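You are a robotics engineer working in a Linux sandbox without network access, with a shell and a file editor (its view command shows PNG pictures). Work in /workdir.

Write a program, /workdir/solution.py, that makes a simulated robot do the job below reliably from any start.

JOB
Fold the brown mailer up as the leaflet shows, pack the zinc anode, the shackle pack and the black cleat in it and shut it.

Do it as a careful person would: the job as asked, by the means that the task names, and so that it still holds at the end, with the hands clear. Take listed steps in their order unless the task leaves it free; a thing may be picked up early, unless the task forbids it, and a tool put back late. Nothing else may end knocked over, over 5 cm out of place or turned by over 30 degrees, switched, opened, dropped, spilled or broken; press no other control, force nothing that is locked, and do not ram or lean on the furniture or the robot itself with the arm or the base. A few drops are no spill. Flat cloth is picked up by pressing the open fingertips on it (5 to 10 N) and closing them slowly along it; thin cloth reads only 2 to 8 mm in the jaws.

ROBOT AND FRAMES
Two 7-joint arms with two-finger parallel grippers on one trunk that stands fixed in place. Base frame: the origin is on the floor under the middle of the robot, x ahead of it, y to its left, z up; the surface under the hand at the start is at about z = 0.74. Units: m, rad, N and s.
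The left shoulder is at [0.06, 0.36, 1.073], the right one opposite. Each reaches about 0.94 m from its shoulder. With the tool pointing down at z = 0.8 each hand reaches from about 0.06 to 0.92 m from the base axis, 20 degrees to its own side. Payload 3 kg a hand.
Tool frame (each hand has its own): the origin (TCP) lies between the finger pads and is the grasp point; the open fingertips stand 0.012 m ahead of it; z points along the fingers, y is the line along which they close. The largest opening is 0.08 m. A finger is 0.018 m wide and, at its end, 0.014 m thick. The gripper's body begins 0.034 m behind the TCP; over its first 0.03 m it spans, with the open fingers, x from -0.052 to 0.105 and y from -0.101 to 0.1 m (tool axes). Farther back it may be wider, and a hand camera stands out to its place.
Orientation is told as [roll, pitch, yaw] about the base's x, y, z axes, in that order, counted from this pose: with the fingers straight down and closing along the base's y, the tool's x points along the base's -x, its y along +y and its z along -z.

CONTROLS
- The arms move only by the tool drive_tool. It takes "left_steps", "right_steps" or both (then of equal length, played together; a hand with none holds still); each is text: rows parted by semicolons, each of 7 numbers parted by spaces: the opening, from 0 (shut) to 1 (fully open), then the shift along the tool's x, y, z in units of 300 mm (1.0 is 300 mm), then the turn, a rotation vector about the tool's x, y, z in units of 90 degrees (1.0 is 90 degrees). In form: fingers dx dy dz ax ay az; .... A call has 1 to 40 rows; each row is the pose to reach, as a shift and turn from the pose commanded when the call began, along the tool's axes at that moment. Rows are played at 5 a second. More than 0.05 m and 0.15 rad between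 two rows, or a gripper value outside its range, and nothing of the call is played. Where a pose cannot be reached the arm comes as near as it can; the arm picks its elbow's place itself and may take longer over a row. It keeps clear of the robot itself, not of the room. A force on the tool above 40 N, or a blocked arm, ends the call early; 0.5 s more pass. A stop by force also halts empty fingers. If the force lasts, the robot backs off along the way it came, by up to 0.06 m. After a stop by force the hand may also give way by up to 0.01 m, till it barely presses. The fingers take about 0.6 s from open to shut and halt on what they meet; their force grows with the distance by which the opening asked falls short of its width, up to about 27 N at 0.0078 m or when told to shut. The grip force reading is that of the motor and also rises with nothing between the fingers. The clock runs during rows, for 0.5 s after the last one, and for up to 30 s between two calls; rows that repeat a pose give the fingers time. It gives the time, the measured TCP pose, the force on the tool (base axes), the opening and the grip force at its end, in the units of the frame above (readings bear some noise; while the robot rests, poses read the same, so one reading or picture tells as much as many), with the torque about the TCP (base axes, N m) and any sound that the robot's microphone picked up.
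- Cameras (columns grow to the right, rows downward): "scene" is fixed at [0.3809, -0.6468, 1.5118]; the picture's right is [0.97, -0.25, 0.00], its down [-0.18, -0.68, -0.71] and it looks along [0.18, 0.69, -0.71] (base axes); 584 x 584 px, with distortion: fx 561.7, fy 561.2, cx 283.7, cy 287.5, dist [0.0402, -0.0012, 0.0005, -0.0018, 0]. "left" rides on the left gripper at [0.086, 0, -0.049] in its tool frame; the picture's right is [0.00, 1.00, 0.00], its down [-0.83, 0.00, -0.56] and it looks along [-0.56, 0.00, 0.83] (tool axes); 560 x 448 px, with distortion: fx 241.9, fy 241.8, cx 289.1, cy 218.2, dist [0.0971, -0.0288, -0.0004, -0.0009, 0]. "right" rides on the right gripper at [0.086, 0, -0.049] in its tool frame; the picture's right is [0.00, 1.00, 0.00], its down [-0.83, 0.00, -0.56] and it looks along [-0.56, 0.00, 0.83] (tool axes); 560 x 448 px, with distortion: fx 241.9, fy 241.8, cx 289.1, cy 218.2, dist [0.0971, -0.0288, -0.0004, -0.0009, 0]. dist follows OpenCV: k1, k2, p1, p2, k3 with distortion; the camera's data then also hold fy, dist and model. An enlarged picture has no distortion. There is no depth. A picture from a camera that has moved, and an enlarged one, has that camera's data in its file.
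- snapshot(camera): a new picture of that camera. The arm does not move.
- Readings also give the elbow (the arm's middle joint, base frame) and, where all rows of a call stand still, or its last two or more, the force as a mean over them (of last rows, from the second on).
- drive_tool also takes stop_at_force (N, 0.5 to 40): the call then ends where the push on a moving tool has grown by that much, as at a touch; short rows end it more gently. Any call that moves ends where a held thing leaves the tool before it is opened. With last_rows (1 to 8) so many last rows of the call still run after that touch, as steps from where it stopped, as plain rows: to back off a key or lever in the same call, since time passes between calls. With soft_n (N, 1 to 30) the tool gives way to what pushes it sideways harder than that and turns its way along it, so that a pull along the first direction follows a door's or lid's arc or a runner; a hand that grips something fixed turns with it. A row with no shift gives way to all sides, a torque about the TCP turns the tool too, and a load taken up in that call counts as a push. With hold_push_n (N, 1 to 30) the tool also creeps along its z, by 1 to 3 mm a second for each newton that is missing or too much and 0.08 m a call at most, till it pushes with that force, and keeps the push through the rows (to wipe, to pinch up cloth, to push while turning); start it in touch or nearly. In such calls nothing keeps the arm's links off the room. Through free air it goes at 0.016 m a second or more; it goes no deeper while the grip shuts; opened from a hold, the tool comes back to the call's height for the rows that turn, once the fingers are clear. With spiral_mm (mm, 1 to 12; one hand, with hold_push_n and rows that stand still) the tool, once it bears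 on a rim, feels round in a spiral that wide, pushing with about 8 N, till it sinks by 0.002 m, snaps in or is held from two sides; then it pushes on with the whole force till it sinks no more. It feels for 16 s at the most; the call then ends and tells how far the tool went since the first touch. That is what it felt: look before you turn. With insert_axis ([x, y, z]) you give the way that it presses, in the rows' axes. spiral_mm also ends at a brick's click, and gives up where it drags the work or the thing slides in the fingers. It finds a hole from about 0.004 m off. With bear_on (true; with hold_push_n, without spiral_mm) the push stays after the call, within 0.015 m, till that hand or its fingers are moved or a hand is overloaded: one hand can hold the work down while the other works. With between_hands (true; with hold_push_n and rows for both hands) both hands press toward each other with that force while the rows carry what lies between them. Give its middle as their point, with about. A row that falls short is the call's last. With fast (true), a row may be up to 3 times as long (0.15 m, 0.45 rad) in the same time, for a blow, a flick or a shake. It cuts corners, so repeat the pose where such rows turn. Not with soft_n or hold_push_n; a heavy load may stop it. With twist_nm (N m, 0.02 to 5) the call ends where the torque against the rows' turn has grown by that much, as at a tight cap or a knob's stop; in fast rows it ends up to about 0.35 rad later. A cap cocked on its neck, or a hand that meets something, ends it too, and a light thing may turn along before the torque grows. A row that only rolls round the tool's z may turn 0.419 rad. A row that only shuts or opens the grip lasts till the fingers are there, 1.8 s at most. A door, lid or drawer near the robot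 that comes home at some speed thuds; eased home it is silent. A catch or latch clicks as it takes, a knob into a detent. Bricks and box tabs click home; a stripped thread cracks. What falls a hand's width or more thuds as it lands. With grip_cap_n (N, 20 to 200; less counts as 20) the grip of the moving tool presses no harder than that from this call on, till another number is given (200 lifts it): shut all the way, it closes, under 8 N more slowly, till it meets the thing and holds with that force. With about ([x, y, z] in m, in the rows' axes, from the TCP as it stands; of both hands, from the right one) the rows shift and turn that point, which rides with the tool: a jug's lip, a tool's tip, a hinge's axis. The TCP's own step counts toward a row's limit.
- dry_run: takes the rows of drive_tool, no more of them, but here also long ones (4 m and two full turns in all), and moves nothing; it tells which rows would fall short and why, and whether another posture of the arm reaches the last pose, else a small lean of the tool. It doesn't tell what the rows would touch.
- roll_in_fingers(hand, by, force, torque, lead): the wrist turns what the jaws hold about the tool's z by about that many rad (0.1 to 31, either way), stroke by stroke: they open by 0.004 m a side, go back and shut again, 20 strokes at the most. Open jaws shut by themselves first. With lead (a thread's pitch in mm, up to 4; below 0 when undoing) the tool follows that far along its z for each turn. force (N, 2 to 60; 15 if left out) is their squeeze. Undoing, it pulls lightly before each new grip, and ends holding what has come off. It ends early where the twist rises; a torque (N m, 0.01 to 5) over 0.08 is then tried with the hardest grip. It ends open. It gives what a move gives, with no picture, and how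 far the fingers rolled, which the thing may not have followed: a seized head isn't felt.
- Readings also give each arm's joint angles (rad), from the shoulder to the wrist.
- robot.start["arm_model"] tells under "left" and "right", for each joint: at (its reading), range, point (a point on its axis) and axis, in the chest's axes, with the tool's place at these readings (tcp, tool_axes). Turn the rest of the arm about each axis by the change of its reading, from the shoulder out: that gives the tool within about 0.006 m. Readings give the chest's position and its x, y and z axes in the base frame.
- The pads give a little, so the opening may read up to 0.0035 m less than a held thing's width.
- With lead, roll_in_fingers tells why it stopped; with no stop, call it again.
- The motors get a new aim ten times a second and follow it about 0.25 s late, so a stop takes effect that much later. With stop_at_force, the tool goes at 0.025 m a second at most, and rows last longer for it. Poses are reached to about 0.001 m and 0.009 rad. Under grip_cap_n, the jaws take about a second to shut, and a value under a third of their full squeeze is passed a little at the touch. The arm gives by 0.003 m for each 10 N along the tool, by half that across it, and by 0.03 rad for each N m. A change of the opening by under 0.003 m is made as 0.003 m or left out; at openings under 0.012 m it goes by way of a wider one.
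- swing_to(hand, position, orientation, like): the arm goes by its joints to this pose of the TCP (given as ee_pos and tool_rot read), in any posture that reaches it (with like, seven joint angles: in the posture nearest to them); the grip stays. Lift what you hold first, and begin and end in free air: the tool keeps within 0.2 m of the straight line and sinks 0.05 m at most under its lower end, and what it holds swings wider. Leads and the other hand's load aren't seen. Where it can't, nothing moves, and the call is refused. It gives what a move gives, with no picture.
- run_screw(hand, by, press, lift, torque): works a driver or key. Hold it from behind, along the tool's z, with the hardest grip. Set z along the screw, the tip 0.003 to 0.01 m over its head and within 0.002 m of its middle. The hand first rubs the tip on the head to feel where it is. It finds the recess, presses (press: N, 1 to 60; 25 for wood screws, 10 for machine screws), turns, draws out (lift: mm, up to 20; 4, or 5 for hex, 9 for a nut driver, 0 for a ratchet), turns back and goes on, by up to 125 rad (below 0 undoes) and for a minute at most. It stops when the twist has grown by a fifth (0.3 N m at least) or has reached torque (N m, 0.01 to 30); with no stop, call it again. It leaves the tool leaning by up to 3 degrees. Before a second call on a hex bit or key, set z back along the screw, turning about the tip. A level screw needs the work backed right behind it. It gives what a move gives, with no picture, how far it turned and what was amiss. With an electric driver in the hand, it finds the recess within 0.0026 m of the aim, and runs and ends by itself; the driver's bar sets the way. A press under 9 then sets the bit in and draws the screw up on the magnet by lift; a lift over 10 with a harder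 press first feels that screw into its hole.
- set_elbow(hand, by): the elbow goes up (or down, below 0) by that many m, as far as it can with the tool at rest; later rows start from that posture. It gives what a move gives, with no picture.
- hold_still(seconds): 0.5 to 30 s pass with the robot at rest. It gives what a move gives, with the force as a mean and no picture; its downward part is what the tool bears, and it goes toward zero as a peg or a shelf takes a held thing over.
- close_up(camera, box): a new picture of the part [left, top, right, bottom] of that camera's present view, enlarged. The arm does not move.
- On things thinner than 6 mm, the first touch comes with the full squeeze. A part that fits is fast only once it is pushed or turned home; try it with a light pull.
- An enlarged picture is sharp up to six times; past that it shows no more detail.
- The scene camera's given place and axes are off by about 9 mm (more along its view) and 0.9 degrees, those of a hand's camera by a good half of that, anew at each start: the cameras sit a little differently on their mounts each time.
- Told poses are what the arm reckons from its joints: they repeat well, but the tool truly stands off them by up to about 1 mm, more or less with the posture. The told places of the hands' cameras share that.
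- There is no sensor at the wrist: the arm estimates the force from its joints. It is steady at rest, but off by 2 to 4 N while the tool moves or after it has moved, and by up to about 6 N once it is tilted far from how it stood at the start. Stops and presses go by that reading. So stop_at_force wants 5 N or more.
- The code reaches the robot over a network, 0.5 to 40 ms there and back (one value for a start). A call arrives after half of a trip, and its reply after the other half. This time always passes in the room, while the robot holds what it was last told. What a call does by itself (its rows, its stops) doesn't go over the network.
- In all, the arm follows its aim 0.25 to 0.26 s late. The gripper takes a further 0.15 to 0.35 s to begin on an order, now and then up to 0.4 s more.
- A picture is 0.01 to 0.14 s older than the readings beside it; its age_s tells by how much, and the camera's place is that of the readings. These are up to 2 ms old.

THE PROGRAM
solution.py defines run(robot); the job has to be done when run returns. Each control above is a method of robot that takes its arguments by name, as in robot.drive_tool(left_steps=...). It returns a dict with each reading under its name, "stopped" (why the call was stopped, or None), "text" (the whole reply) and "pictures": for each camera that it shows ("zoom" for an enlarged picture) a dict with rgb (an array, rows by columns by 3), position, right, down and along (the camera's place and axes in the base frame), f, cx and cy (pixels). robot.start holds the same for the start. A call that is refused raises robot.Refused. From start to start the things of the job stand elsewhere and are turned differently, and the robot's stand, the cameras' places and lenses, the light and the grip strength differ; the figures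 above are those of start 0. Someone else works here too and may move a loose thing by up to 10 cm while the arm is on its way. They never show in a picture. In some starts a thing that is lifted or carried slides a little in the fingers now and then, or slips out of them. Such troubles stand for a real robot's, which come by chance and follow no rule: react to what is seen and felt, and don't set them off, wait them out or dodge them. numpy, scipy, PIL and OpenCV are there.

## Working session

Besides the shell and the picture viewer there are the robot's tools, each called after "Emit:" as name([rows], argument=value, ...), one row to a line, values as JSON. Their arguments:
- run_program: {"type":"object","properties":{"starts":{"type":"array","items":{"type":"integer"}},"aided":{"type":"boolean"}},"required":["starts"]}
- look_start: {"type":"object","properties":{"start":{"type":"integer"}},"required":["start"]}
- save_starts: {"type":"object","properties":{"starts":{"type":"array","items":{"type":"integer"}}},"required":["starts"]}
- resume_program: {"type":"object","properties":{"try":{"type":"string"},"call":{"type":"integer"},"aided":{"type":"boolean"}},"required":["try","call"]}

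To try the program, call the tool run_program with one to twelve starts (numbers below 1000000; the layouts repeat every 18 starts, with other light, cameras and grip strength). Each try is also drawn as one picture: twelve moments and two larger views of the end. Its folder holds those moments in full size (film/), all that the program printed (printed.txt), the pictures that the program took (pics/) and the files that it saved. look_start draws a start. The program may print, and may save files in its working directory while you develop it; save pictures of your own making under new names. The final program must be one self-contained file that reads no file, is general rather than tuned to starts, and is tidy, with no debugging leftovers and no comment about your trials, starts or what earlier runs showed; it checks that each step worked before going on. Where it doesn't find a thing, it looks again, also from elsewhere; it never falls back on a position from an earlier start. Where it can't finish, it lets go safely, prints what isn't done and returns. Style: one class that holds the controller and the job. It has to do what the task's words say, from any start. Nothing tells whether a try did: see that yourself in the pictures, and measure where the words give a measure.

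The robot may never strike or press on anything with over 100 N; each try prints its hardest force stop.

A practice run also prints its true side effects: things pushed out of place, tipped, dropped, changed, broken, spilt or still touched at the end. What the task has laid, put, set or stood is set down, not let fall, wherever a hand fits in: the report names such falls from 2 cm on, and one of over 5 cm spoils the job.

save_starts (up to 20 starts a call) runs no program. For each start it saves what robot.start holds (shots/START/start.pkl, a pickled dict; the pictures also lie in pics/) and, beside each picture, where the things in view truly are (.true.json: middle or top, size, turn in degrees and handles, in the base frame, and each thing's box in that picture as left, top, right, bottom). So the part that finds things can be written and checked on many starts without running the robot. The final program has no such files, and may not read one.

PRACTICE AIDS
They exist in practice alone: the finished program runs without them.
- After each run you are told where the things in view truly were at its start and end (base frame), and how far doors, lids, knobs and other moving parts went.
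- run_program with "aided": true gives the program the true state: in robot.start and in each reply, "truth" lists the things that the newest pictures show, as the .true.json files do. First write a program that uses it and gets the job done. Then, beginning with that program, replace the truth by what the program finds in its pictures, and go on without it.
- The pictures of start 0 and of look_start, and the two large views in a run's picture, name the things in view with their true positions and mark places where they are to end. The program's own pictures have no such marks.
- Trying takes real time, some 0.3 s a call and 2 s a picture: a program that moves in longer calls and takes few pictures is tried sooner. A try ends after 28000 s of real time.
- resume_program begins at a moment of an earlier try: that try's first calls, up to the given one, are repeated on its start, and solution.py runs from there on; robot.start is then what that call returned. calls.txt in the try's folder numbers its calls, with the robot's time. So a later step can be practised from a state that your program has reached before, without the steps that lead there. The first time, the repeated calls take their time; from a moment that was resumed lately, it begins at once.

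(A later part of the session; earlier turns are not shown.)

Emit:
run_program(starts=[92,93,94,95,96,97,72,73,74,76,77,78])

```text
start 92: the program ran to its end; ended at 867 s after 394 calls; force stops 0; side effects: none; picture: runs/066_start92/film.png
truly, at the start (base frame, m): brown mailer middle [0.521, 0.029, 0.741], turned -100.0 degrees; zinc anode middle [0.654, 0.373, 0.748], turned -168.0 degrees; brown mailer inside top [0.525, 0.028, 0.743], turned -100.0 degrees; shackle pack middle [0.542, -0.297, 0.748], turned 14.0 degrees; black cleat middle [0.456, 0.307, 0.748], turned 122.0 degrees; brown mailer right back ear middle [0.584, -0.098, 0.741], turned to 0.0 degrees (shut 90.0, open 0.0); brown mailer right lid wing middle [0.67, -0.104, 0.741], turned to 0.0 degrees (shut 90.0, open 0.0); brown mailer right outer wall middle [0.5, -0.094, 0.741], turned to -0.0 degrees (shut 90.0, open 0.0); brown mailer right wall top middle [0.494, -0.128, 0.741], turned to 0.0 degrees (shut 90.0, open 0.0); brown mailer back wall middle [0.606, 0.014, 0.741], turned to -0.0 degrees (shut 90.0, open 0.0); brown mailer right inner wall middle [0.488, -0.162, 0.741], turned to 0.0 degrees (shut 90.0, open 0.0); brown mailer lid middle [0.688, 0.0, 0.741], turned to -0.0 degrees (shut 90.0, open 0.0); brown mailer tuck flap middle [0.767, -0.014, 0.741], turned to -0.0 degrees (shut 90.0, open 0.0); brown mailer right front ear middle [0.419, -0.068, 0.741], turned to -0.0 degrees (shut 90.0, open 0.0); brown mailer front wall middle [0.437, 0.044, 0.741], turned to 0.0 degrees (shut 90.0, open 0.0); brown mailer left lid wing middle [0.707, 0.103, 0.741], turned to 0.0 degrees (shut 90.0, open 0.0)
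truly, at the end (base frame, m): black cleat middle [0.555, 0.089, 0.751], turned 178.0 degrees; brown mailer left wall top middle [0.55, 0.139, 0.805], turned to 83.6 degrees (shut 90.0, open 0.0); glass cloth middle [0.525, -0.486, 0.757], its own corners [[0.6, -0.436, 0.743], [0.566, -0.556, 0.741], [0.592, -0.596, 0.758], [0.391, -0.426, 0.742]], 33% lying open; brown mailer left inner wall middle [0.55, 0.135, 0.774], turned to 95.7 degrees (shut 90.0, open 0.0); wing nut middle [0.565, 0.53, 0.751], turned -90.0 degrees; green fin core middle [0.474, 0.559, 0.749], turned -90.0 degrees; brown mailer lid middle [0.548, 0.049, 0.803], turned to 90.2 degrees (shut 90.0, open 0.0); brown mailer right wall top middle [0.544, -0.042, 0.805], turned to 81.1 degrees (shut 90.0, open 0.0); brown mailer tuck flap middle [0.496, 0.05, 0.774], turned to 89.4 degrees (shut 90.0, open 0.0); brown mailer front wall middle [0.493, 0.05, 0.773], turned to 89.5 degrees (shut 90.0, open 0.0); wing nut middle [0.625, 0.53, 0.751], turned -75.0 degrees; brown mailer right outer wall middle [0.544, -0.045, 0.773], turned to 89.6 degrees (shut 90.0, open 0.0); red pouring cup middle [0.705, 0.498, 0.77], turned -90.0 degrees; pigment pot middle [0.725, -0.47, 0.76], turned -90.0 degrees; brass bush middle [0.56, 0.625, 0.749], turned -90.0 degrees; white vent tube middle [0.705, 0.552, 0.775], turned -90.0 degrees
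truly, parts that move: brown mailer right back ear turns from 90 (shut) to 0 (open) degrees: 0 at the start, -5.4 to 139.6 on the way, 89.5 at the end; brown mailer right lid wing turns from 90 (shut) to 0 (open) degrees: 0 at the start, -0.7 to 165.9 on the way, 91.1 at the end; brown mailer right outer wall turns from 90 (shut) to 0 (open) degrees: -0 at the start, -1.7 to 90.1 on the way, 89.6 at the end; brown mailer right wall top turns from 90 (shut) to 0 (open) degrees: 0 at the start, -0.4 to 99.1 on the way, 81.1 at the end; brown mailer back wall turns from 90 (shut) to 0 (open) degrees: -0 at the start, -0.1 to 138.3 on the way, 90.9 at the end; brown mailer right inner wall turns from 90 (shut) to 0 (open) degrees: 0 at the start, -0.2 to 109.3 on the way, 98.2 at the end; brown mailer lid turns from 90 (shut) to 0 (open) degrees: -0 at the start, -1 to 90.2 on the way, 90.2 at the end; brown mailer tuck flap turns from 90 (shut) to 0 (open) degrees: -0 at the start, -0.6 to 116.5 on the way, 89.4 at the end
The mailer is folded, packed and shut.

start 93: the program ran to its end; ended at 884 s after 417 calls; force stops 0; side effects: none; picture: runs/066_start93/film.png
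truly, at the start (base frame, m): brown mailer middle [0.503, -0.053, 0.741], turned -16.0 degrees; zinc anode middle [0.36, 0.155, 0.748], turned -118.0 degrees; brown mailer inside top [0.504, -0.049, 0.743], turned -16.0 degrees; shackle pack middle [0.372, -0.266, 0.748], turned -45.0 degrees; black cleat middle [0.446, 0.288, 0.748], turned 16.0 degrees; brown mailer tuck flap middle [0.573, 0.187, 0.741], turned to -0.0 degrees (shut 90.0, open 0.0); brown mailer lid middle [0.55, 0.11, 0.741], turned to -0.0 degrees (shut 90.0, open 0.0); brown mailer front wall middle [0.479, -0.135, 0.741], turned to 0.0 degrees (shut 90.0, open 0.0); brown mailer left lid wing middle [0.45, 0.14, 0.741], turned to 0.0 degrees (shut 90.0, open 0.0); brown mailer right front ear middle [0.588, -0.166, 0.741], turned to -0.0 degrees (shut 90.0, open 0.0); red pouring cup middle [0.605, 0.398, 0.77], turned -90.0 degrees; brown mailer right lid wing middle [0.651, 0.08, 0.741], turned to 0.0 degrees (shut 90.0, open 0.0); brown mailer right outer wall middle [0.623, -0.088, 0.741], turned to -0.0 degrees (shut 90.0, open 0.0); brown mailer back wall middle [0.527, 0.029, 0.741], turned to -0.0 degrees (shut 90.0, open 0.0); white vent tube middle [0.605, 0.452, 0.775], turned -90.0 degrees; brown mailer right wall top middle [0.656, -0.098, 0.741], turned to 0.0 degrees (shut 90.0, open 0.0)
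truly, at the end (base frame, m): brown mailer middle [0.545, -0.021, 0.741], turned -89.0 degrees; black cleat middle [0.549, 0.023, 0.751], turned 1.0 degrees; wing nut middle [0.465, 0.43, 0.751], turned -90.0 degrees; wing nut middle [0.525, 0.43, 0.751], turned -75.0 degrees; red pouring cup middle [0.605, 0.398, 0.77], turned -90.0 degrees; green fin core middle [0.374, 0.459, 0.749], turned -90.0 degrees; white vent tube middle [0.605, 0.452, 0.775], turned -90.0 degrees; brown mailer right wall top middle [0.546, -0.111, 0.805], turned to 80.8 degrees (shut 90.0, open 0.0); brass bush middle [0.46, 0.525, 0.749], turned -90.0 degrees; brass bush middle [0.515, 0.525, 0.749], turned -90.0 degrees; brown mailer right outer wall middle [0.546, -0.114, 0.773], turned to 89.6 degrees (shut 90.0, open 0.0); brown mailer right lid wing middle [0.546, -0.101, 0.78], turned to 94.0 degrees (shut 90.0, open 0.0); drilled block middle [0.605, 0.47, 0.749], turned -90.0 degrees; steel dowel middle [0.605, 0.5, 0.764], turned -90.0 degrees; brown mailer left wall top middle [0.544, 0.07, 0.805], turned to 80.7 degrees (shut 90.0, open 0.0); brown mailer left outer wall middle [0.544, 0.073, 0.773], turned to 89.6 degrees (shut 90.0, open 0.0)
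truly, parts that move: brown mailer tuck flap turns from 90 (shut) to 0 (open) degrees: -0 at the start, -1 to 116.7 on the way, 89.5 at the end; brown mailer lid turns from 90 (shut) to 0 (open) degrees: -0 at the start, -0.8 to 90.1 on the way, 90.1 at the end; brown mailer front wall turns from 90 (shut) to 0 (open) degrees: 0 at the start, 0 to 141.7 on the way, 89.3 at the end; brown mailer left lid wing turns from 90 (shut) to 0 (open) degrees: 0 at the start, 0 to 160.4 on the way, 92.8 at the end; brown mailer right front ear turns from 90 (shut) to 0 (open) degrees: -0 at the start, -14.1 to 148.6 on the way, 89.5 at the end; brown mailer right lid wing turns from 90 (shut) to 0 (open) degrees: 0 at the start, -0.7 to 161.9 on the way, 94 at the end; brown mailer right outer wall turns from 90 (shut) to 0 (open) degrees: -0 at the start, -1.7 to 90.1 on the way, 89.6 at the end; brown mailer back wall turns from 90 (shut) to 0 (open) degrees: -0 at the start, -0 to 138.2 on the way, 91.1 at the end
The mailer is folded, packed and shut.

start 94: the program ran to its end; ended at 896 s after 432 calls; force stops 1, the hardest at 40 N; side effects: none; picture: runs/066_start94/film.png
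truly, at the start (base frame, m): brown mailer middle [0.549, -0.066, 0.741], turned -51.0 degrees; zinc anode middle [0.525, 0.265, 0.748], turned -14.0 degrees; brown mailer inside top [0.552, -0.064, 0.743], turned -51.0 degrees; shackle pack middle [0.518, -0.314, 0.748], turned -106.0 degrees; black cleat middle [0.48, 0.361, 0.748], turned -79.0 degrees; brown mailer front wall middle [0.483, -0.12, 0.741], turned to 0.0 degrees (shut 90.0, open 0.0); brown mailer right front ear middle [0.556, -0.208, 0.741], turned to -0.0 degrees (shut 90.0, open 0.0); brown mailer right outer wall middle [0.628, -0.163, 0.741], turned to -0.0 degrees (shut 90.0, open 0.0); brown mailer right wall top middle [0.651, -0.19, 0.741], turned to 0.0 degrees (shut 90.0, open 0.0); brown mailer left front ear middle [0.412, -0.032, 0.741], turned to -0.0 degrees (shut 90.0, open 0.0); red pouring cup middle [0.655, 0.448, 0.77], turned -90.0 degrees; brown mailer left lid wing middle [0.613, 0.123, 0.741], turned to 0.0 degrees (shut 90.0, open 0.0); brown mailer right inner wall middle [0.672, -0.216, 0.741], turned to 0.0 degrees (shut 90.0, open 0.0); brown mailer back wall middle [0.615, -0.012, 0.741], turned to -0.0 degrees (shut 90.0, open 0.0); brown mailer right back ear middle [0.686, -0.101, 0.741], turned to 0.0 degrees (shut 90.0, open 0.0); brown mailer left outer wall middle [0.47, 0.03, 0.741], turned to -0.0 degrees (shut 90.0, open 0.0)
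truly, at the end (base frame, m): brown mailer middle [0.546, 0.011, 0.741], turned -91.0 degrees; black cleat middle [0.553, 0.053, 0.751], turned -2.0 degrees; wing nut middle [0.515, 0.48, 0.751], turned -90.0 degrees; green fin core middle [0.424, 0.509, 0.749], turned -90.0 degrees; brown mailer left wall top middle [0.548, 0.101, 0.805], turned to 81.4 degrees (shut 90.0, open 0.0); glass cloth middle [0.475, -0.536, 0.757], its own corners [[0.55, -0.486, 0.743], [0.516, -0.606, 0.741], [0.542, -0.646, 0.758], [0.341, -0.476, 0.742]], 33% lying open; wing nut middle [0.575, 0.48, 0.751], turned -75.0 degrees; brown mailer right wall top middle [0.545, -0.08, 0.805], turned to 81.4 degrees (shut 90.0, open 0.0); red pouring cup middle [0.655, 0.448, 0.77], turned -90.0 degrees; brown mailer left outer wall middle [0.548, 0.104, 0.773], turned to 89.6 degrees (shut 90.0, open 0.0); brown mailer left inner wall middle [0.548, 0.097, 0.775], turned to 97.9 degrees (shut 90.0, open 0.0); brown mailer right outer wall middle [0.545, -0.083, 0.773], turned to 89.6 degrees (shut 90.0, open 0.0); white vent tube middle [0.655, 0.502, 0.775], turned -90.0 degrees; brown mailer right lid wing middle [0.546, -0.07, 0.78], turned to 92.6 degrees (shut 90.0, open 0.0); brass bush middle [0.51, 0.575, 0.749], turned -90.0 degrees; brass bush middle [0.565, 0.575, 0.749], turned -90.0 degrees
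truly, parts that move: brown mailer front wall turns from 90 (shut) to 0 (open) degrees: 0 at the start, 0 to 141.5 on the way, 89.4 at the end; brown mailer right front ear turns from 90 (shut) to 0 (open) degrees: -0 at the start, -13.5 to 149.3 on the way, 89.5 at the end; brown mailer right outer wall turns from 90 (shut) to 0 (open) degrees: -0 at the start, -1.1 to 89.8 on the way, 89.6 at the end; brown mailer right wall top turns from 90 (shut) to 0 (open) degrees: 0 at the start, -0.4 to 98.4 on the way, 81.4 at the end; brown mailer left front ear turns from 90 (shut) to 0 (open) degrees: -0 at the start, -13.5 to 149 on the way, 89.5 at the end; brown mailer left lid wing turns from 90 (shut) to 0 (open) degrees: 0 at the start, 0 to 161.4 on the way, 94 at the end; brown mailer right inner wall turns from 90 (shut) to 0 (open) degrees: 0 at the start, 0 to 106.7 on the way, 97.8 at the end; brown mailer back wall turns from 90 (shut) to 0 (open) degrees: -0 at the start, -0.1 to 137.9 on the way, 90.9 at the end
The mailer is folded, packed and shut.

start 95: the program ran to its end; ended at 961 s after 454 calls; force stops 0; side effects: none; picture: runs/066_start95/film.png
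truly, at the start (base frame, m): brown mailer middle [0.52, -0.03, 0.741], turned 15.0 degrees; zinc anode middle [0.709, 0.176, 0.748], turned -131.0 degrees; brown mailer inside top [0.519, -0.026, 0.743], turned 15.0 degrees; shackle pack middle [0.663, -0.258, 0.748], turned 72.0 degrees; black cleat middle [0.568, 0.274, 0.748], turned 134.0 degrees; brown mailer right lid wing middle [0.577, 0.161, 0.741], turned to 0.0 degrees (shut 90.0, open 0.0); brown mailer tuck flap middle [0.455, 0.211, 0.741], turned to -0.0 degrees (shut 90.0, open 0.0); red pouring cup middle [0.655, 0.448, 0.77], turned -90.0 degrees; brown mailer lid middle [0.476, 0.134, 0.741], turned to -0.0 degrees (shut 90.0, open 0.0); wing nut middle [0.575, 0.48, 0.751], turned -75.0 degrees; white vent tube middle [0.655, 0.502, 0.775], turned -90.0 degrees; wing nut middle [0.515, 0.48, 0.751], turned -90.0 degrees; brown mailer right back ear middle [0.608, 0.081, 0.741], turned to 0.0 degrees (shut 90.0, open 0.0); brown mailer front wall middle [0.542, -0.112, 0.741], turned to 0.0 degrees (shut 90.0, open 0.0); brown mailer back wall middle [0.498, 0.053, 0.741], turned to -0.0 degrees (shut 90.0, open 0.0); brown mailer left front ear middle [0.432, -0.141, 0.741], turned to -0.0 degrees (shut 90.0, open 0.0)
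truly, at the end (base frame, m): brown mailer middle [0.543, 0.011, 0.741], turned -93.0 degrees; black cleat middle [0.551, 0.054, 0.751], turned 176.0 degrees; wing nut middle [0.515, 0.48, 0.751], turned -90.0 degrees; brown mailer left wall top middle [0.548, 0.101, 0.805], turned to 81.2 degrees (shut 90.0, open 0.0); green fin core middle [0.424, 0.509, 0.749], turned -90.0 degrees; glass cloth middle [0.475, -0.536, 0.757], its own corners [[0.55, -0.486, 0.743], [0.516, -0.606, 0.741], [0.542, -0.646, 0.758], [0.341, -0.476, 0.742]], 33% lying open; wing nut middle [0.575, 0.48, 0.751], turned -75.0 degrees; brown mailer right wall top middle [0.538, -0.079, 0.805], turned to 81.6 degrees (shut 90.0, open 0.0); brown mailer left outer wall middle [0.549, 0.105, 0.773], turned to 89.6 degrees (shut 90.0, open 0.0); red pouring cup middle [0.655, 0.448, 0.77], turned -90.0 degrees; brown mailer left inner wall middle [0.548, 0.098, 0.775], turned to 98.1 degrees (shut 90.0, open 0.0); brown mailer right outer wall middle [0.538, -0.082, 0.773], turned to 89.6 degrees (shut 90.0, open 0.0); brass bush middle [0.51, 0.575, 0.749], turned -90.0 degrees; brass bush middle [0.565, 0.575, 0.749], turned -90.0 degrees; drilled block middle [0.655, 0.52, 0.749], turned -90.0 degrees; brown mailer lid middle [0.544, 0.011, 0.803], turned to 90.2 degrees (shut 90.0, open 0.0)
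truly, parts that move: brown mailer right lid wing turns from 90 (shut) to 0 (open) degrees: 0 at the start, -0.5 to 160.1 on the way, 93.2 at the end; brown mailer tuck flap turns from 90 (shut) to 0 (open) degrees: -0 at the start, -1.3 to 115.5 on the way, 89.4 at the end; brown mailer lid turns from 90 (shut) to 0 (open) degrees: -0 at the start, -1 to 90.2 on the way, 90.2 at the end; brown mailer right back ear turns from 90 (shut) to 0 (open) degrees: 0 at the start, -5.4 to 142.1 on the way, 89.5 at the end; brown mailer front wall turns from 90 (shut) to 0 (open) degrees: 0 at the start, -0.1 to 141.4 on the way, 89.3 at the end; brown mailer back wall turns from 90 (shut) to 0 (open) degrees: -0 at the start, -0 to 138.3 on the way, 91 at the end; brown mailer left front ear turns from 90 (shut) to 0 (open) degrees: -0 at the start, -13.5 to 150.6 on the way, 89.5 at the end; brown mailer left lid wing turns from 90 (shut) to 0 (open) degrees: 0 at the start, 0 to 161.2 on the way, 93.9 at the end
The mailer is folded, packed and shut.

start 96: the program ran to its end; ended at 864 s after 399 calls; force stops 0; side effects: none; picture: runs/066_start96/film.png
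truly, at the start (base frame, m): brown mailer middle [0.501, -0.024, 0.741], turned -154.0 degrees; zinc anode middle [0.551, 0.381, 0.748], turned -148.0 degrees; brown mailer inside top [0.503, -0.027, 0.743], turned -154.0 degrees; shackle pack middle [0.552, -0.381, 0.748], turned 128.0 degrees; black cleat middle [0.717, 0.338, 0.748], turned -39.0 degrees; brown mailer left lid wing middle [0.67, -0.13, 0.741], turned to 0.0 degrees (shut 90.0, open 0.0); brown mailer lid middle [0.576, -0.176, 0.741], turned to -0.0 degrees (shut 90.0, open 0.0); brown mailer tuck flap middle [0.611, -0.248, 0.741], turned to -0.0 degrees (shut 90.0, open 0.0); brown mailer left back ear middle [0.641, -0.049, 0.741], turned to 0.0 degrees (shut 90.0, open 0.0); brown mailer back wall middle [0.539, -0.101, 0.741], turned to -0.0 degrees (shut 90.0, open 0.0); mailer leaflet middle [0.87, -0.03, 0.873], turned -80.0 degrees; brown mailer right lid wing middle [0.481, -0.222, 0.741], turned to 0.0 degrees (shut 90.0, open 0.0); brown mailer left outer wall middle [0.614, 0.031, 0.741], turned to -0.0 degrees (shut 90.0, open 0.0); brown mailer left front ear middle [0.567, 0.102, 0.741], turned to -0.0 degrees (shut 90.0, open 0.0); brown mailer left wall top middle [0.645, 0.046, 0.741], turned to 0.0 degrees (shut 90.0, open 0.0); red pouring cup middle [0.655, 0.498, 0.77], turned -90.0 degrees
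truly, at the end (base frame, m): black cleat middle [0.55, 0.09, 0.751], turned -2.0 degrees; brown mailer left wall top middle [0.544, 0.138, 0.805], turned to 83.1 degrees (shut 90.0, open 0.0); glass cloth middle [0.475, -0.486, 0.757], its own corners [[0.55, -0.436, 0.743], [0.516, -0.556, 0.741], [0.542, -0.596, 0.758], [0.341, -0.426, 0.742]], 33% lying open; brown mailer left outer wall middle [0.544, 0.141, 0.773], turned to 89.6 degrees (shut 90.0, open 0.0); brown mailer left inner wall middle [0.544, 0.134, 0.774], turned to 96.2 degrees (shut 90.0, open 0.0); wing nut middle [0.515, 0.53, 0.751], turned -90.0 degrees; green fin core middle [0.424, 0.559, 0.749], turned -90.0 degrees; wing nut middle [0.575, 0.53, 0.751], turned -75.0 degrees; brown mailer lid middle [0.541, 0.048, 0.804], turned to 90.0 degrees (shut 90.0, open 0.0); brown mailer right wall top middle [0.538, -0.042, 0.805], turned to 81.1 degrees (shut 90.0, open 0.0); red pouring cup middle [0.655, 0.498, 0.77], turned -90.0 degrees; brown mailer tuck flap middle [0.49, 0.049, 0.774], turned to 89.7 degrees (shut 90.0, open 0.0); brown mailer front wall middle [0.487, 0.05, 0.773], turned to 89.2 degrees (shut 90.0, open 0.0); pigment pot middle [0.675, -0.47, 0.76], turned -90.0 degrees; brown mailer right outer wall middle [0.538, -0.046, 0.773], turned to 89.6 degrees (shut 90.0, open 0.0); brass bush middle [0.51, 0.625, 0.749], turned -90.0 degrees
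truly, parts that move: brown mailer left lid wing turns from 90 (shut) to 0 (open) degrees: 0 at the start, 0 to 167.3 on the way, 93.2 at the end; brown mailer lid turns from 90 (shut) to 0 (open) degrees: -0 at the start, -0.9 to 90 on the way, 90 at the end; brown mailer tuck flap turns from 90 (shut) to 0 (open) degrees: -0 at the start, -0.8 to 116.3 on the way, 89.7 at the end; brown mailer left back ear turns from 90 (shut) to 0 (open) degrees: 0 at the start, -5.1 to 140.1 on the way, 89.5 at the end; brown mailer back wall turns from 90 (shut) to 0 (open) degrees: -0 at the start, -0 to 138.2 on the way, 91.1 at the end; brown mailer right lid wing turns from 90 (shut) to 0 (open) degrees: 0 at the start, -0.8 to 160.1 on the way, 92.8 at the end; brown mailer left outer wall turns from 90 (shut) to 0 (open) degrees: -0 at the start, -0 to 90.4 on the way, 89.6 at the end; brown mailer left front ear turns from 90 (shut) to 0 (open) degrees: -0 at the start, -14.3 to 149.2 on the way, 89.5 at the end
The mailer is folded, packed and shut.

start 97: the program ran to its end; ended at 849 s after 390 calls; force stops 0; side effects: none; picture: runs/066_start97/film.png
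truly, at the start (base frame, m): brown mailer middle [0.474, 0.091, 0.741], turned -88.0 degrees; zinc anode middle [0.644, 0.358, 0.748], turned 114.0 degrees; brown mailer inside top [0.478, 0.091, 0.743], turned -88.0 degrees; shackle pack middle [0.714, -0.195, 0.748], turned 116.0 degrees; black cleat middle [0.738, 0.454, 0.748], turned 46.0 degrees; brown mailer right outer wall middle [0.478, -0.034, 0.741], turned to -0.0 degrees (shut 90.0, open 0.0); brown mailer right wall top middle [0.479, -0.069, 0.741], turned to 0.0 degrees (shut 90.0, open 0.0); brown mailer right inner wall middle [0.48, -0.103, 0.741], turned to 0.0 degrees (shut 90.0, open 0.0); brown mailer right back ear middle [0.561, -0.02, 0.741], turned to 0.0 degrees (shut 90.0, open 0.0); brown mailer right front ear middle [0.393, -0.026, 0.741], turned to -0.0 degrees (shut 90.0, open 0.0); brown mailer back wall middle [0.559, 0.094, 0.741], turned to -0.0 degrees (shut 90.0, open 0.0); brown mailer front wall middle [0.388, 0.088, 0.741], turned to -0.0 degrees (shut 90.0, open 0.0); brown mailer right lid wing middle [0.647, -0.008, 0.741], turned to 0.0 degrees (shut 90.0, open 0.0); brown mailer left inner wall middle [0.467, 0.285, 0.741], turned to 0.0 degrees (shut 90.0, open 0.0); brown mailer left wall top middle [0.468, 0.251, 0.741], turned to 0.0 degrees (shut 90.0, open 0.0); brown mailer lid middle [0.643, 0.097, 0.741], turned to -0.0 degrees (shut 90.0, open 0.0)
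truly, at the end (base frame, m): black cleat middle [0.561, 0.095, 0.751], turned -4.0 degrees; glass cloth middle [0.525, -0.436, 0.757], its own corners [[0.6, -0.386, 0.743], [0.566, -0.506, 0.741], [0.592, -0.546, 0.758], [0.391, -0.376, 0.742]], 33% lying open; brown mailer left wall top middle [0.556, 0.144, 0.805], turned to 80.4 degrees (shut 90.0, open 0.0); brown mailer left outer wall middle [0.556, 0.147, 0.773], turned to 89.6 degrees (shut 90.0, open 0.0); brown mailer left inner wall middle [0.556, 0.14, 0.775], turned to 98.9 degrees (shut 90.0, open 0.0); brown mailer lid middle [0.551, 0.054, 0.803], turned to 90.1 degrees (shut 90.0, open 0.0); brown mailer tuck flap middle [0.499, 0.057, 0.774], turned to 89.5 degrees (shut 90.0, open 0.0); brown mailer front wall middle [0.496, 0.057, 0.773], turned to 89.3 degrees (shut 90.0, open 0.0); brown mailer right wall top middle [0.544, -0.036, 0.805], turned to 81.0 degrees (shut 90.0, open 0.0); wing nut middle [0.565, 0.58, 0.751], turned -90.0 degrees; brown mailer right outer wall middle [0.544, -0.04, 0.773], turned to 89.6 degrees (shut 90.0, open 0.0); pigment pot middle [0.725, -0.42, 0.76], turned -90.0 degrees; green fin core middle [0.474, 0.609, 0.749], turned -90.0 degrees; wing nut middle [0.625, 0.58, 0.751], turned -75.0 degrees; resin bottle middle [0.73, -0.505, 0.781], turned -90.0 degrees; red pouring cup middle [0.705, 0.548, 0.77], turned -90.0 degrees
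truly, parts that move: brown mailer right outer wall turns from 90 (shut) to 0 (open) degrees: -0 at the start, -1.5 to 89.9 on the way, 89.6 at the end; brown mailer right wall top turns from 90 (shut) to 0 (open) degrees: 0 at the start, -0.4 to 98.3 on the way, 81 at the end; brown mailer right inner wall turns from 90 (shut) to 0 (open) degrees: 0 at the start, 0 to 107.3 on the way, 98.3 at the end; brown mailer right back ear turns from 90 (shut) to 0 (open) degrees: 0 at the start, -5.6 to 139.7 on the way, 89.5 at the end; brown mailer right front ear turns from 90 (shut) to 0 (open) degrees: -0 at the start, -11.7 to 149.1 on the way, 89.5 at the end; brown mailer back wall turns from 90 (shut) to 0 (open) degrees: -0 at the start, -0 to 138.4 on the way, 91 at the end; brown mailer front wall turns from 90 (shut) to 0 (open) degrees: -0 at the start, -0 to 140.6 on the way, 89.3 at the end; brown mailer right lid wing turns from 90 (shut) to 0 (open) degrees: 0 at the start, -0.3 to 160.3 on the way, 93.7 at the end
The mailer is folded, packed and shut.

start 72: the program ran to its end; ended at 897 s after 405 calls; force stops 0; side effects: none; picture: runs/066_start72/film.png
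truly, at the start (base frame, m): brown mailer middle [0.576, 0.077, 0.741], turned -167.0 degrees; zinc anode middle [0.785, 0.22, 0.748], turned -169.0 degrees; brown mailer inside top [0.577, 0.073, 0.743], turned -167.0 degrees; shackle pack middle [0.643, -0.305, 0.748], turned 30.0 degrees; black cleat middle [0.457, 0.272, 0.748], turned -100.0 degrees; brown mailer tuck flap middle [0.634, -0.166, 0.741], turned to -0.0 degrees (shut 90.0, open 0.0); brown mailer right lid wing middle [0.513, -0.112, 0.741], turned to 0.0 degrees (shut 90.0, open 0.0); brown mailer lid middle [0.615, -0.088, 0.741], turned to -0.0 degrees (shut 90.0, open 0.0); brown mailer right back ear middle [0.485, -0.031, 0.741], turned to 0.0 degrees (shut 90.0, open 0.0); brown mailer back wall middle [0.596, -0.007, 0.741], turned to -0.0 degrees (shut 90.0, open 0.0); brown mailer left lid wing middle [0.717, -0.064, 0.741], turned to 0.0 degrees (shut 90.0, open 0.0); brown mailer right front ear middle [0.446, 0.132, 0.741], turned to -0.0 degrees (shut 90.0, open 0.0); brown mailer front wall middle [0.556, 0.16, 0.741], turned to 0.0 degrees (shut 90.0, open 0.0); brown mailer left back ear middle [0.706, 0.021, 0.741], turned to 0.0 degrees (shut 90.0, open 0.0); wing nut middle [0.565, 0.43, 0.751], turned -90.0 degrees; brown mailer right outer wall middle [0.454, 0.048, 0.741], turned to -0.0 degrees (shut 90.0, open 0.0)
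truly, at the end (base frame, m): black cleat middle [0.56, 0.026, 0.751], turned -2.0 degrees; green fin core middle [0.474, 0.459, 0.749], turned -90.0 degrees; wing nut middle [0.565, 0.43, 0.751], turned -90.0 degrees; brown mailer right wall top middle [0.55, -0.108, 0.805], turned to 82.4 degrees (shut 90.0, open 0.0); wing nut middle [0.625, 0.43, 0.751], turned -75.0 degrees; brown mailer right outer wall middle [0.55, -0.111, 0.773], turned to 89.6 degrees (shut 90.0, open 0.0); brown mailer right lid wing middle [0.551, -0.098, 0.78], turned to 93.1 degrees (shut 90.0, open 0.0); brown mailer left wall top middle [0.555, 0.073, 0.805], turned to 83.3 degrees (shut 90.0, open 0.0); brass bush middle [0.56, 0.525, 0.749], turned -90.0 degrees; red pouring cup middle [0.705, 0.398, 0.77], turned -90.0 degrees; glass cloth middle [0.525, -0.586, 0.757], its own corners [[0.6, -0.536, 0.743], [0.566, -0.656, 0.741], [0.592, -0.696, 0.758], [0.391, -0.526, 0.742]], 33% lying open; brown mailer left inner wall middle [0.555, 0.069, 0.774], turned to 96.0 degrees (shut 90.0, open 0.0); white vent tube middle [0.705, 0.452, 0.775], turned -90.0 degrees; brown mailer lid middle [0.553, -0.018, 0.803], turned to 90.2 degrees (shut 90.0, open 0.0); brown mailer tuck flap middle [0.501, -0.016, 0.774], turned to 89.4 degrees (shut 90.0, open 0.0); brown mailer front wall middle [0.498, -0.016, 0.773], turned to 89.4 degrees (shut 90.0, open 0.0)
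truly, parts that move: brown mailer tuck flap turns from 90 (shut) to 0 (open) degrees: -0 at the start, -1.1 to 112.9 on the way, 89.4 at the end; brown mailer right lid wing turns from 90 (shut) to 0 (open) degrees: 0 at the start, -0.7 to 160.2 on the way, 93.1 at the end; brown mailer lid turns from 90 (shut) to 0 (open) degrees: -0 at the start, -1 to 90.2 on the way, 90.2 at the end; brown mailer right back ear turns from 90 (shut) to 0 (open) degrees: 0 at the start, -5.3 to 140.3 on the way, 89.5 at the end; brown mailer back wall turns from 90 (shut) to 0 (open) degrees: -0 at the start, -0 to 138.3 on the way, 91 at the end; brown mailer left lid wing turns from 90 (shut) to 0 (open) degrees: 0 at the start, 0 to 161.3 on the way, 93.8 at the end; brown mailer right front ear turns from 90 (shut) to 0 (open) degrees: -0 at the start, -13.7 to 150.5 on the way, 89.5 at the end; brown mailer front wall turns from 90 (shut) to 0 (open) degrees: 0 at the start, -0.1 to 141.5 on the way, 89.4 at the end
The mailer is folded, packed and shut.

start 73: the program ran to its end; ended at 910 s after 411 calls; force stops 0; side effects: none; picture: runs/066_start73/film.png
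truly, at the start (base frame, m): brown mailer middle [0.666, -0.016, 0.741], turned 145.0 degrees; zinc anode middle [0.575, 0.281, 0.748], turned -118.0 degrees; brown mailer inside top [0.664, -0.019, 0.743], turned 145.0 degrees; shackle pack middle [0.653, -0.292, 0.748], turned -103.0 degrees; black cleat middle [0.752, 0.227, 0.748], turned -107.0 degrees; brown mailer left lid wing middle [0.654, -0.215, 0.741], turned to 0.0 degrees (shut 90.0, open 0.0); brown mailer lid middle [0.568, -0.154, 0.741], turned to -0.0 degrees (shut 90.0, open 0.0); brown mailer tuck flap middle [0.522, -0.22, 0.741], turned to -0.0 degrees (shut 90.0, open 0.0); brown mailer left back ear middle [0.71, -0.15, 0.741], turned to 0.0 degrees (shut 90.0, open 0.0); brown mailer back wall middle [0.616, -0.086, 0.741], turned to -0.0 degrees (shut 90.0, open 0.0); brown mailer right front ear middle [0.622, 0.118, 0.741], turned to -0.0 degrees (shut 90.0, open 0.0); brown mailer right inner wall middle [0.508, 0.096, 0.741], turned to 0.0 degrees (shut 90.0, open 0.0); brown mailer right wall top middle [0.536, 0.077, 0.741], turned to 0.0 degrees (shut 90.0, open 0.0); brown mailer right lid wing middle [0.482, -0.093, 0.741], turned to 0.0 degrees (shut 90.0, open 0.0); wing nut middle [0.615, 0.43, 0.751], turned -90.0 degrees; brown mailer right outer wall middle [0.564, 0.056, 0.741], turned to -0.0 degrees (shut 90.0, open 0.0)
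truly, at the end (base frame, m): black cleat middle [0.544, 0.022, 0.751], turned 0.0 degrees; green fin core middle [0.524, 0.459, 0.749], turned -90.0 degrees; brown mailer right wall top middle [0.538, -0.113, 0.805], turned to 82.0 degrees (shut 90.0, open 0.0); brown mailer right outer wall middle [0.538, -0.117, 0.773], turned to 89.6 degrees (shut 90.0, open 0.0); wing nut middle [0.615, 0.43, 0.751], turned -90.0 degrees; brown mailer right lid wing middle [0.539, -0.104, 0.78], turned to 92.7 degrees (shut 90.0, open 0.0); brown mailer left wall top middle [0.538, 0.067, 0.805], turned to 81.1 degrees (shut 90.0, open 0.0); brown mailer left outer wall middle [0.538, 0.07, 0.773], turned to 89.6 degrees (shut 90.0, open 0.0); wing nut middle [0.675, 0.43, 0.751], turned -75.0 degrees; brown mailer left inner wall middle [0.538, 0.063, 0.775], turned to 98.2 degrees (shut 90.0, open 0.0); brass bush middle [0.61, 0.525, 0.749], turned -90.0 degrees; brown mailer lid middle [0.538, -0.023, 0.803], turned to 90.1 degrees (shut 90.0, open 0.0); glass cloth middle [0.575, -0.586, 0.757], its own corners [[0.65, -0.536, 0.743], [0.616, -0.656, 0.741], [0.642, -0.696, 0.758], [0.441, -0.526, 0.742]], 33% lying open; brown mailer tuck flap middle [0.487, -0.023, 0.774], turned to 89.5 degrees (shut 90.0, open 0.0); brown mailer front wall middle [0.484, -0.023, 0.773], turned to 89.4 degrees (shut 90.0, open 0.0); brass bush middle [0.665, 0.525, 0.749], turned -90.0 degrees
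truly, parts that move: brown mailer left lid wing turns from 90 (shut) to 0 (open) degrees: 0 at the start, 0 to 160 on the way, 92.9 at the end; brown mailer lid turns from 90 (shut) to 0 (open) degrees: -0 at the start, -1.1 to 90.1 on the way, 90.1 at the end; brown mailer tuck flap turns from 90 (shut) to 0 (open) degrees: -0 at the start, -0.7 to 116.7 on the way, 89.5 at the end; brown mailer left back ear turns from 90 (shut) to 0 (open) degrees: 0 at the start, -6 to 139.8 on the way, 89.5 at the end; brown mailer back wall turns from 90 (shut) to 0 (open) degrees: -0 at the start, -0.1 to 138.7 on the way, 91 at the end; brown mailer right front ear turns from 90 (shut) to 0 (open) degrees: -0 at the start, -13 to 150.5 on the way, 89.5 at the end; brown mailer right inner wall turns from 90 (shut) to 0 (open) degrees: 0 at the start, 0 to 108.1 on the way, 97.3 at the end; brown mailer right wall top turns from 90 (shut) to 0 (open) degrees: 0 at the start, -0.4 to 99.3 on the way, 82 at the end
The mailer is folded, packed and shut.

start 74: the program ran to its end; ended at 864 s after 411 calls; force stops 0; side effects: none; picture: runs/066_start74/film.png
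truly, at the start (base frame, m): brown mailer middle [0.521, 0.029, 0.741], turned -100.0 degrees; zinc anode middle [0.654, 0.373, 0.748], turned -168.0 degrees; brown mailer inside top [0.525, 0.028, 0.743], turned -100.0 degrees; shackle pack middle [0.542, -0.297, 0.748], turned 14.0 degrees; black cleat middle [0.456, 0.307, 0.748], turned 122.0 degrees; brown mailer right inner wall middle [0.488, -0.162, 0.741], turned to 0.0 degrees (shut 90.0, open 0.0); brown mailer right wall top middle [0.494, -0.128, 0.741], turned to 0.0 degrees (shut 90.0, open 0.0); brown mailer right outer wall middle [0.5, -0.094, 0.741], turned to -0.0 degrees (shut 90.0, open 0.0); brown mailer left inner wall middle [0.555, 0.22, 0.741], turned to 0.0 degrees (shut 90.0, open 0.0); brown mailer left front ear middle [0.458, 0.156, 0.741], turned to -0.0 degrees (shut 90.0, open 0.0); brown mailer left wall top middle [0.549, 0.186, 0.741], turned to 0.0 degrees (shut 90.0, open 0.0); brown mailer right back ear middle [0.584, -0.098, 0.741], turned to 0.0 degrees (shut 90.0, open 0.0); brown mailer right front ear middle [0.419, -0.068, 0.741], turned to -0.0 degrees (shut 90.0, open 0.0); brown mailer left outer wall middle [0.543, 0.152, 0.741], turned to -0.0 degrees (shut 90.0, open 0.0); brown mailer right lid wing middle [0.67, -0.104, 0.741], turned to 0.0 degrees (shut 90.0, open 0.0); brown mailer back wall middle [0.606, 0.014, 0.741], turned to -0.0 degrees (shut 90.0, open 0.0)
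truly, at the end (base frame, m): brown mailer middle [0.549, 0.048, 0.741], turned -91.0 degrees; black cleat middle [0.554, 0.09, 0.751], turned 179.0 degrees; brown mailer left wall top middle [0.551, 0.139, 0.805], turned to 83.1 degrees (shut 90.0, open 0.0); glass cloth middle [0.525, -0.486, 0.757], its own corners [[0.6, -0.436, 0.743], [0.566, -0.556, 0.741], [0.592, -0.596, 0.758], [0.391, -0.426, 0.742]], 33% lying open; brown mailer left outer wall middle [0.551, 0.142, 0.773], turned to 89.6 degrees (shut 90.0, open 0.0); brown mailer left lid wing middle [0.551, 0.129, 0.78], turned to 92.3 degrees (shut 90.0, open 0.0); brown mailer left inner wall middle [0.551, 0.135, 0.774], turned to 96.2 degrees (shut 90.0, open 0.0); wing nut middle [0.565, 0.53, 0.751], turned -90.0 degrees; green fin core middle [0.474, 0.559, 0.749], turned -90.0 degrees; brown mailer lid middle [0.549, 0.048, 0.804], turned to 90.0 degrees (shut 90.0, open 0.0); brown mailer right wall top middle [0.547, -0.042, 0.805], turned to 83.0 degrees (shut 90.0, open 0.0); brown mailer tuck flap middle [0.497, 0.049, 0.774], turned to 89.6 degrees (shut 90.0, open 0.0); brown mailer front wall middle [0.494, 0.05, 0.773], turned to 89.3 degrees (shut 90.0, open 0.0); wing nut middle [0.625, 0.53, 0.751], turned -75.0 degrees; brown mailer right outer wall middle [0.547, -0.045, 0.773], turned to 89.6 degrees (shut 90.0, open 0.0); red pouring cup middle [0.705, 0.498, 0.77], turned -90.0 degrees
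truly, parts that move: brown mailer right inner wall turns from 90 (shut) to 0 (open) degrees: 0 at the start, -0.2 to 100.2 on the way, 96.2 at the end; brown mailer right wall top turns from 90 (shut) to 0 (open) degrees: 0 at the start, -0.3 to 98.1 on the way, 83 at the end; brown mailer right outer wall turns from 90 (shut) to 0 (open) degrees: -0 at the start, -1.1 to 89.7 on the way, 89.6 at the end; brown mailer left inner wall turns from 90 (shut) to 0 (open) degrees: 0 at the start, -0.1 to 100.2 on the way, 96.2 at the end; brown mailer left front ear turns from 90 (shut) to 0 (open) degrees: -0 at the start, -13.2 to 149.4 on the way, 89.5 at the end; brown mailer left wall top turns from 90 (shut) to 0 (open) degrees: 0 at the start, 0 to 95.6 on the way, 83.1 at the end; brown mailer right back ear turns from 90 (shut) to 0 (open) degrees: 0 at the start, -4.8 to 139.7 on the way, 89.5 at the end; brown mailer right front ear turns from 90 (shut) to 0 (open) degrees: -0 at the start, -13.2 to 149.8 on the way, 89.5 at the end
The mailer is folded, packed and shut.

start 76: the program ran to its end; ended at 862 s after 404 calls; force stops 0; side effects: none; picture: runs/066_start76/film.png
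truly, at the start (base frame, m): brown mailer middle [0.549, -0.066, 0.741], turned -50.0 degrees; zinc anode middle [0.525, 0.265, 0.748], turned -14.0 degrees; brown mailer inside top [0.552, -0.063, 0.743], turned -50.0 degrees; shackle pack middle [0.518, -0.314, 0.748], turned -106.0 degrees; black cleat middle [0.48, 0.361, 0.748], turned -79.0 degrees; brown mailer right front ear middle [0.557, -0.207, 0.741], turned to -0.0 degrees (shut 90.0, open 0.0); brown mailer front wall middle [0.483, -0.12, 0.741], turned to 0.0 degrees (shut 90.0, open 0.0); brown mailer right outer wall middle [0.629, -0.162, 0.741], turned to -0.0 degrees (shut 90.0, open 0.0); brown mailer right wall top middle [0.651, -0.189, 0.741], turned to 0.0 degrees (shut 90.0, open 0.0); red pouring cup middle [0.655, 0.448, 0.77], turned -90.0 degrees; brown mailer right inner wall middle [0.673, -0.216, 0.741], turned to 0.0 degrees (shut 90.0, open 0.0); brown mailer left front ear middle [0.412, -0.032, 0.741], turned to -0.0 degrees (shut 90.0, open 0.0); white vent tube middle [0.655, 0.502, 0.775], turned -90.0 degrees; brown mailer left lid wing middle [0.613, 0.123, 0.741], turned to 0.0 degrees (shut 90.0, open 0.0); wing nut middle [0.575, 0.48, 0.751], turned -75.0 degrees; brown mailer right back ear middle [0.686, -0.1, 0.741], turned to 0.0 degrees (shut 90.0, open 0.0)
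truly, at the end (base frame, m): brown mailer middle [0.545, 0.009, 0.741], turned -94.0 degrees; black cleat middle [0.554, 0.05, 0.751], turned -5.0 degrees; wing nut middle [0.515, 0.48, 0.751], turned -90.0 degrees; green fin core middle [0.424, 0.509, 0.749], turned -90.0 degrees; brown mailer left wall top middle [0.551, 0.099, 0.805], turned to 82.4 degrees (shut 90.0, open 0.0); glass cloth middle [0.475, -0.536, 0.757], its own corners [[0.55, -0.486, 0.743], [0.516, -0.606, 0.741], [0.542, -0.646, 0.758], [0.341, -0.476, 0.742]], 33% lying open; wing nut middle [0.575, 0.48, 0.751], turned -75.0 degrees; brown mailer right wall top middle [0.539, -0.081, 0.805], turned to 84.1 degrees (shut 90.0, open 0.0); red pouring cup middle [0.655, 0.448, 0.77], turned -90.0 degrees; brown mailer left outer wall middle [0.551, 0.103, 0.773], turned to 89.6 degrees (shut 90.0, open 0.0); brown mailer left inner wall middle [0.551, 0.095, 0.774], turned to 96.8 degrees (shut 90.0, open 0.0); brown mailer right outer wall middle [0.539, -0.084, 0.773], turned to 89.6 degrees (shut 90.0, open 0.0); brown mailer right lid wing middle [0.54, -0.072, 0.78], turned to 92.6 degrees (shut 90.0, open 0.0); white vent tube middle [0.655, 0.502, 0.775], turned -90.0 degrees; brass bush middle [0.51, 0.575, 0.749], turned -90.0 degrees; brass bush middle [0.565, 0.575, 0.749], turned -90.0 degrees
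truly, parts that move: brown mailer right front ear turns from 90 (shut) to 0 (open) degrees: -0 at the start, -12.3 to 148.4 on the way, 89.5 at the end; brown mailer front wall turns from 90 (shut) to 0 (open) degrees: 0 at the start, 0 to 140.9 on the way, 89.2 at the end; brown mailer right outer wall turns from 90 (shut) to 0 (open) degrees: -0 at the start, -1.8 to 90.2 on the way, 89.6 at the end; brown mailer right wall top turns from 90 (shut) to 0 (open) degrees: 0 at the start, -0.4 to 99.1 on the way, 84.1 at the end; brown mailer right inner wall turns from 90 (shut) to 0 (open) degrees: 0 at the start, 0 to 99.7 on the way, 95.2 at the end; brown mailer left front ear turns from 90 (shut) to 0 (open) degrees: -0 at the start, -12.3 to 149.4 on the way, 89.5 at the end; brown mailer left lid wing turns from 90 (shut) to 0 (open) degrees: 0 at the start, 0 to 162.8 on the way, 94.3 at the end; brown mailer right back ear turns from 90 (shut) to 0 (open) degrees: 0 at the start, -5.7 to 139.3 on the way, 89.5 at the end
The mailer is folded, packed and shut.

start 77: the program ran to its end; ended at 908 s after 417 calls; force stops 0; side effects: none; picture: runs/066_start77/film.png
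truly, at the start (base frame, m): brown mailer middle [0.52, -0.03, 0.741], turned 15.0 degrees; zinc anode middle [0.709, 0.176, 0.748], turned -131.0 degrees; brown mailer inside top [0.519, -0.026, 0.743], turned 15.0 degrees; shackle pack middle [0.663, -0.258, 0.748], turned 72.0 degrees; black cleat middle [0.568, 0.274, 0.748], turned 134.0 degrees; brown mailer tuck flap middle [0.455, 0.211, 0.741], turned to -0.0 degrees (shut 90.0, open 0.0); brown mailer lid middle [0.476, 0.134, 0.741], turned to -0.0 degrees (shut 90.0, open 0.0); brown mailer right lid wing middle [0.577, 0.161, 0.741], turned to 0.0 degrees (shut 90.0, open 0.0); brown mailer front wall middle [0.542, -0.112, 0.741], turned to 0.0 degrees (shut 90.0, open 0.0); brown mailer left lid wing middle [0.374, 0.107, 0.741], turned to 0.0 degrees (shut 90.0, open 0.0); brown mailer back wall middle [0.498, 0.053, 0.741], turned to -0.0 degrees (shut 90.0, open 0.0); brown mailer right back ear middle [0.608, 0.081, 0.741], turned to 0.0 degrees (shut 90.0, open 0.0); brown mailer right front ear middle [0.652, -0.081, 0.741], turned to -0.0 degrees (shut 90.0, open 0.0); brown mailer left front ear middle [0.432, -0.141, 0.741], turned to -0.0 degrees (shut 90.0, open 0.0); brown mailer left back ear middle [0.388, 0.022, 0.741], turned to 0.0 degrees (shut 90.0, open 0.0); mailer leaflet middle [0.871, -0.075, 0.873], turned -88.0 degrees
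truly, at the end (base frame, m): brown mailer middle [0.548, 0.013, 0.741], turned -92.0 degrees; black cleat middle [0.558, 0.057, 0.751], turned 177.0 degrees; wing nut middle [0.515, 0.48, 0.751], turned -90.0 degrees; brown mailer left wall top middle [0.551, 0.103, 0.805], turned to 83.0 degrees (shut 90.0, open 0.0); green fin core middle [0.424, 0.509, 0.749], turned -90.0 degrees; glass cloth middle [0.475, -0.536, 0.757], its own corners [[0.55, -0.486, 0.743], [0.516, -0.606, 0.741], [0.542, -0.646, 0.758], [0.341, -0.476, 0.742]], 33% lying open; wing nut middle [0.575, 0.48, 0.751], turned -75.0 degrees; brown mailer right wall top middle [0.546, -0.077, 0.805], turned to 83.6 degrees (shut 90.0, open 0.0); brown mailer left outer wall middle [0.551, 0.107, 0.773], turned to 89.6 degrees (shut 90.0, open 0.0); red pouring cup middle [0.655, 0.448, 0.77], turned -90.0 degrees; brown mailer left inner wall middle [0.551, 0.1, 0.774], turned to 96.3 degrees (shut 90.0, open 0.0); brown mailer right outer wall middle [0.546, -0.08, 0.773], turned to 89.6 degrees (shut 90.0, open 0.0); white vent tube middle [0.655, 0.502, 0.775], turned -90.0 degrees; brown mailer right inner wall middle [0.546, -0.073, 0.774], turned to 95.7 degrees (shut 90.0, open 0.0); brown mailer right lid wing middle [0.547, -0.067, 0.78], turned to 93.4 degrees (shut 90.0, open 0.0); brass bush middle [0.51, 0.575, 0.749], turned -90.0 degrees
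truly, parts that move: brown mailer tuck flap turns from 90 (shut) to 0 (open) degrees: -0 at the start, -1.1 to 116.2 on the way, 89.4 at the end; brown mailer lid turns from 90 (shut) to 0 (open) degrees: -0 at the start, -1 to 90.2 on the way, 90.2 at the end; brown mailer right lid wing turns from 90 (shut) to 0 (open) degrees: 0 at the start, -0.4 to 160.9 on the way, 93.4 at the end; brown mailer front wall turns from 90 (shut) to 0 (open) degrees: 0 at the start, -0.1 to 141.3 on the way, 89.3 at the end; brown mailer left lid wing turns from 90 (shut) to 0 (open) degrees: 0 at the start, 0 to 160.5 on the way, 93.2 at the end; brown mailer back wall turns from 90 (shut) to 0 (open) degrees: -0 at the start, -0 to 138.5 on the way, 91 at the end; brown mailer right back ear turns from 90 (shut) to 0 (open) degrees: 0 at the start, -5.6 to 140.7 on the way, 89.5 at the end; brown mailer right front ear turns from 90 (shut) to 0 (open) degrees: -0 at the start, -13.2 to 148.5 on the way, 89.5 at the end
The mailer is folded, packed and shut.

start 78: the program ran to its end; ended at 873 s after 390 calls; force stops 0; side effects: none; picture: runs/066_start78/film.png
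truly, at the start (base frame, m): brown mailer middle [0.501, -0.023, 0.741], turned -154.0 degrees; zinc anode middle [0.551, 0.382, 0.748], turned -148.0 degrees; brown mailer inside top [0.503, -0.027, 0.743], turned -154.0 degrees; shackle pack middle [0.552, -0.381, 0.748], turned 128.0 degrees; black cleat middle [0.717, 0.338, 0.748], turned -39.0 degrees; brown mailer back wall middle [0.539, -0.1, 0.741], turned to -0.0 degrees (shut 90.0, open 0.0); brown mailer lid middle [0.576, -0.176, 0.741], turned to -0.0 degrees (shut 90.0, open 0.0); brown mailer right back ear middle [0.436, -0.149, 0.741], turned to 0.0 degrees (shut 90.0, open 0.0); brown mailer left back ear middle [0.641, -0.049, 0.741], turned to 0.0 degrees (shut 90.0, open 0.0); brown mailer right lid wing middle [0.481, -0.222, 0.741], turned to 0.0 degrees (shut 90.0, open 0.0); brown mailer left lid wing middle [0.67, -0.13, 0.741], turned to 0.0 degrees (shut 90.0, open 0.0); brown mailer tuck flap middle [0.611, -0.248, 0.741], turned to -0.0 degrees (shut 90.0, open 0.0); brown mailer right outer wall middle [0.389, -0.078, 0.741], turned to -0.0 degrees (shut 90.0, open 0.0); brown mailer left outer wall middle [0.614, 0.031, 0.741], turned to -0.0 degrees (shut 90.0, open 0.0); brown mailer left front ear middle [0.567, 0.102, 0.741], turned to -0.0 degrees (shut 90.0, open 0.0); brown mailer right wall top middle [0.358, -0.093, 0.741], turned to -0.0 degrees (shut 90.0, open 0.0)
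truly, at the end (base frame, m): black cleat middle [0.557, 0.091, 0.751], turned -1.0 degrees; brown mailer left wall top middle [0.548, 0.138, 0.805], turned to 80.1 degrees (shut 90.0, open 0.0); glass cloth middle [0.475, -0.486, 0.757], its own corners [[0.55, -0.436, 0.743], [0.516, -0.556, 0.741], [0.542, -0.596, 0.758], [0.341, -0.426, 0.742]], 33% lying open; brown mailer left outer wall middle [0.549, 0.142, 0.773], turned to 89.6 degrees (shut 90.0, open 0.0); brown mailer left inner wall middle [0.548, 0.134, 0.775], turned to 99.2 degrees (shut 90.0, open 0.0); wing nut middle [0.515, 0.53, 0.751], turned -90.0 degrees; green fin core middle [0.424, 0.559, 0.749], turned -90.0 degrees; wing nut middle [0.575, 0.53, 0.751], turned -75.0 degrees; brown mailer lid middle [0.547, 0.048, 0.803], turned to 90.0 degrees (shut 90.0, open 0.0); red pouring cup middle [0.655, 0.498, 0.77], turned -90.0 degrees; brown mailer right wall top middle [0.545, -0.042, 0.805], turned to 84.3 degrees (shut 90.0, open 0.0); brown mailer tuck flap middle [0.495, 0.049, 0.774], turned to 89.6 degrees (shut 90.0, open 0.0); pigment pot middle [0.675, -0.47, 0.76], turned -90.0 degrees; brown mailer front wall middle [0.492, 0.049, 0.773], turned to 89.2 degrees (shut 90.0, open 0.0); brown mailer right outer wall middle [0.545, -0.045, 0.773], turned to 89.6 degrees (shut 90.0, open 0.0); white vent tube middle [0.655, 0.552, 0.775], turned -90.0 degrees
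truly, parts that move: brown mailer back wall turns from 90 (shut) to 0 (open) degrees: -0 at the start, -0 to 138.7 on the way, 91.1 at the end; brown mailer lid turns from 90 (shut) to 0 (open) degrees: -0 at the start, -1 to 90 on the way, 90 at the end; brown mailer right back ear turns from 90 (shut) to 0 (open) degrees: 0 at the start, -6 to 140.1 on the way, 89.5 at the end; brown mailer left back ear turns from 90 (shut) to 0 (open) degrees: 0 at the start, -6 to 141.3 on the way, 89.5 at the end; brown mailer right lid wing turns from 90 (shut) to 0 (open) degrees: 0 at the start, -0.5 to 159.9 on the way, 92.4 at the end; brown mailer left lid wing turns from 90 (shut) to 0 (open) degrees: 0 at the start, 0 to 161.3 on the way, 93.8 at the end; brown mailer tuck flap turns from 90 (shut) to 0 (open) degrees: -0 at the start, -1 to 119 on the way, 89.6 at the end; brown mailer right outer wall turns from 90 (shut) to 0 (open) degrees: -0 at the start, -1.6 to 90.2 on the way, 89.6 at the end
The mailer is folded, packed and shut.
```

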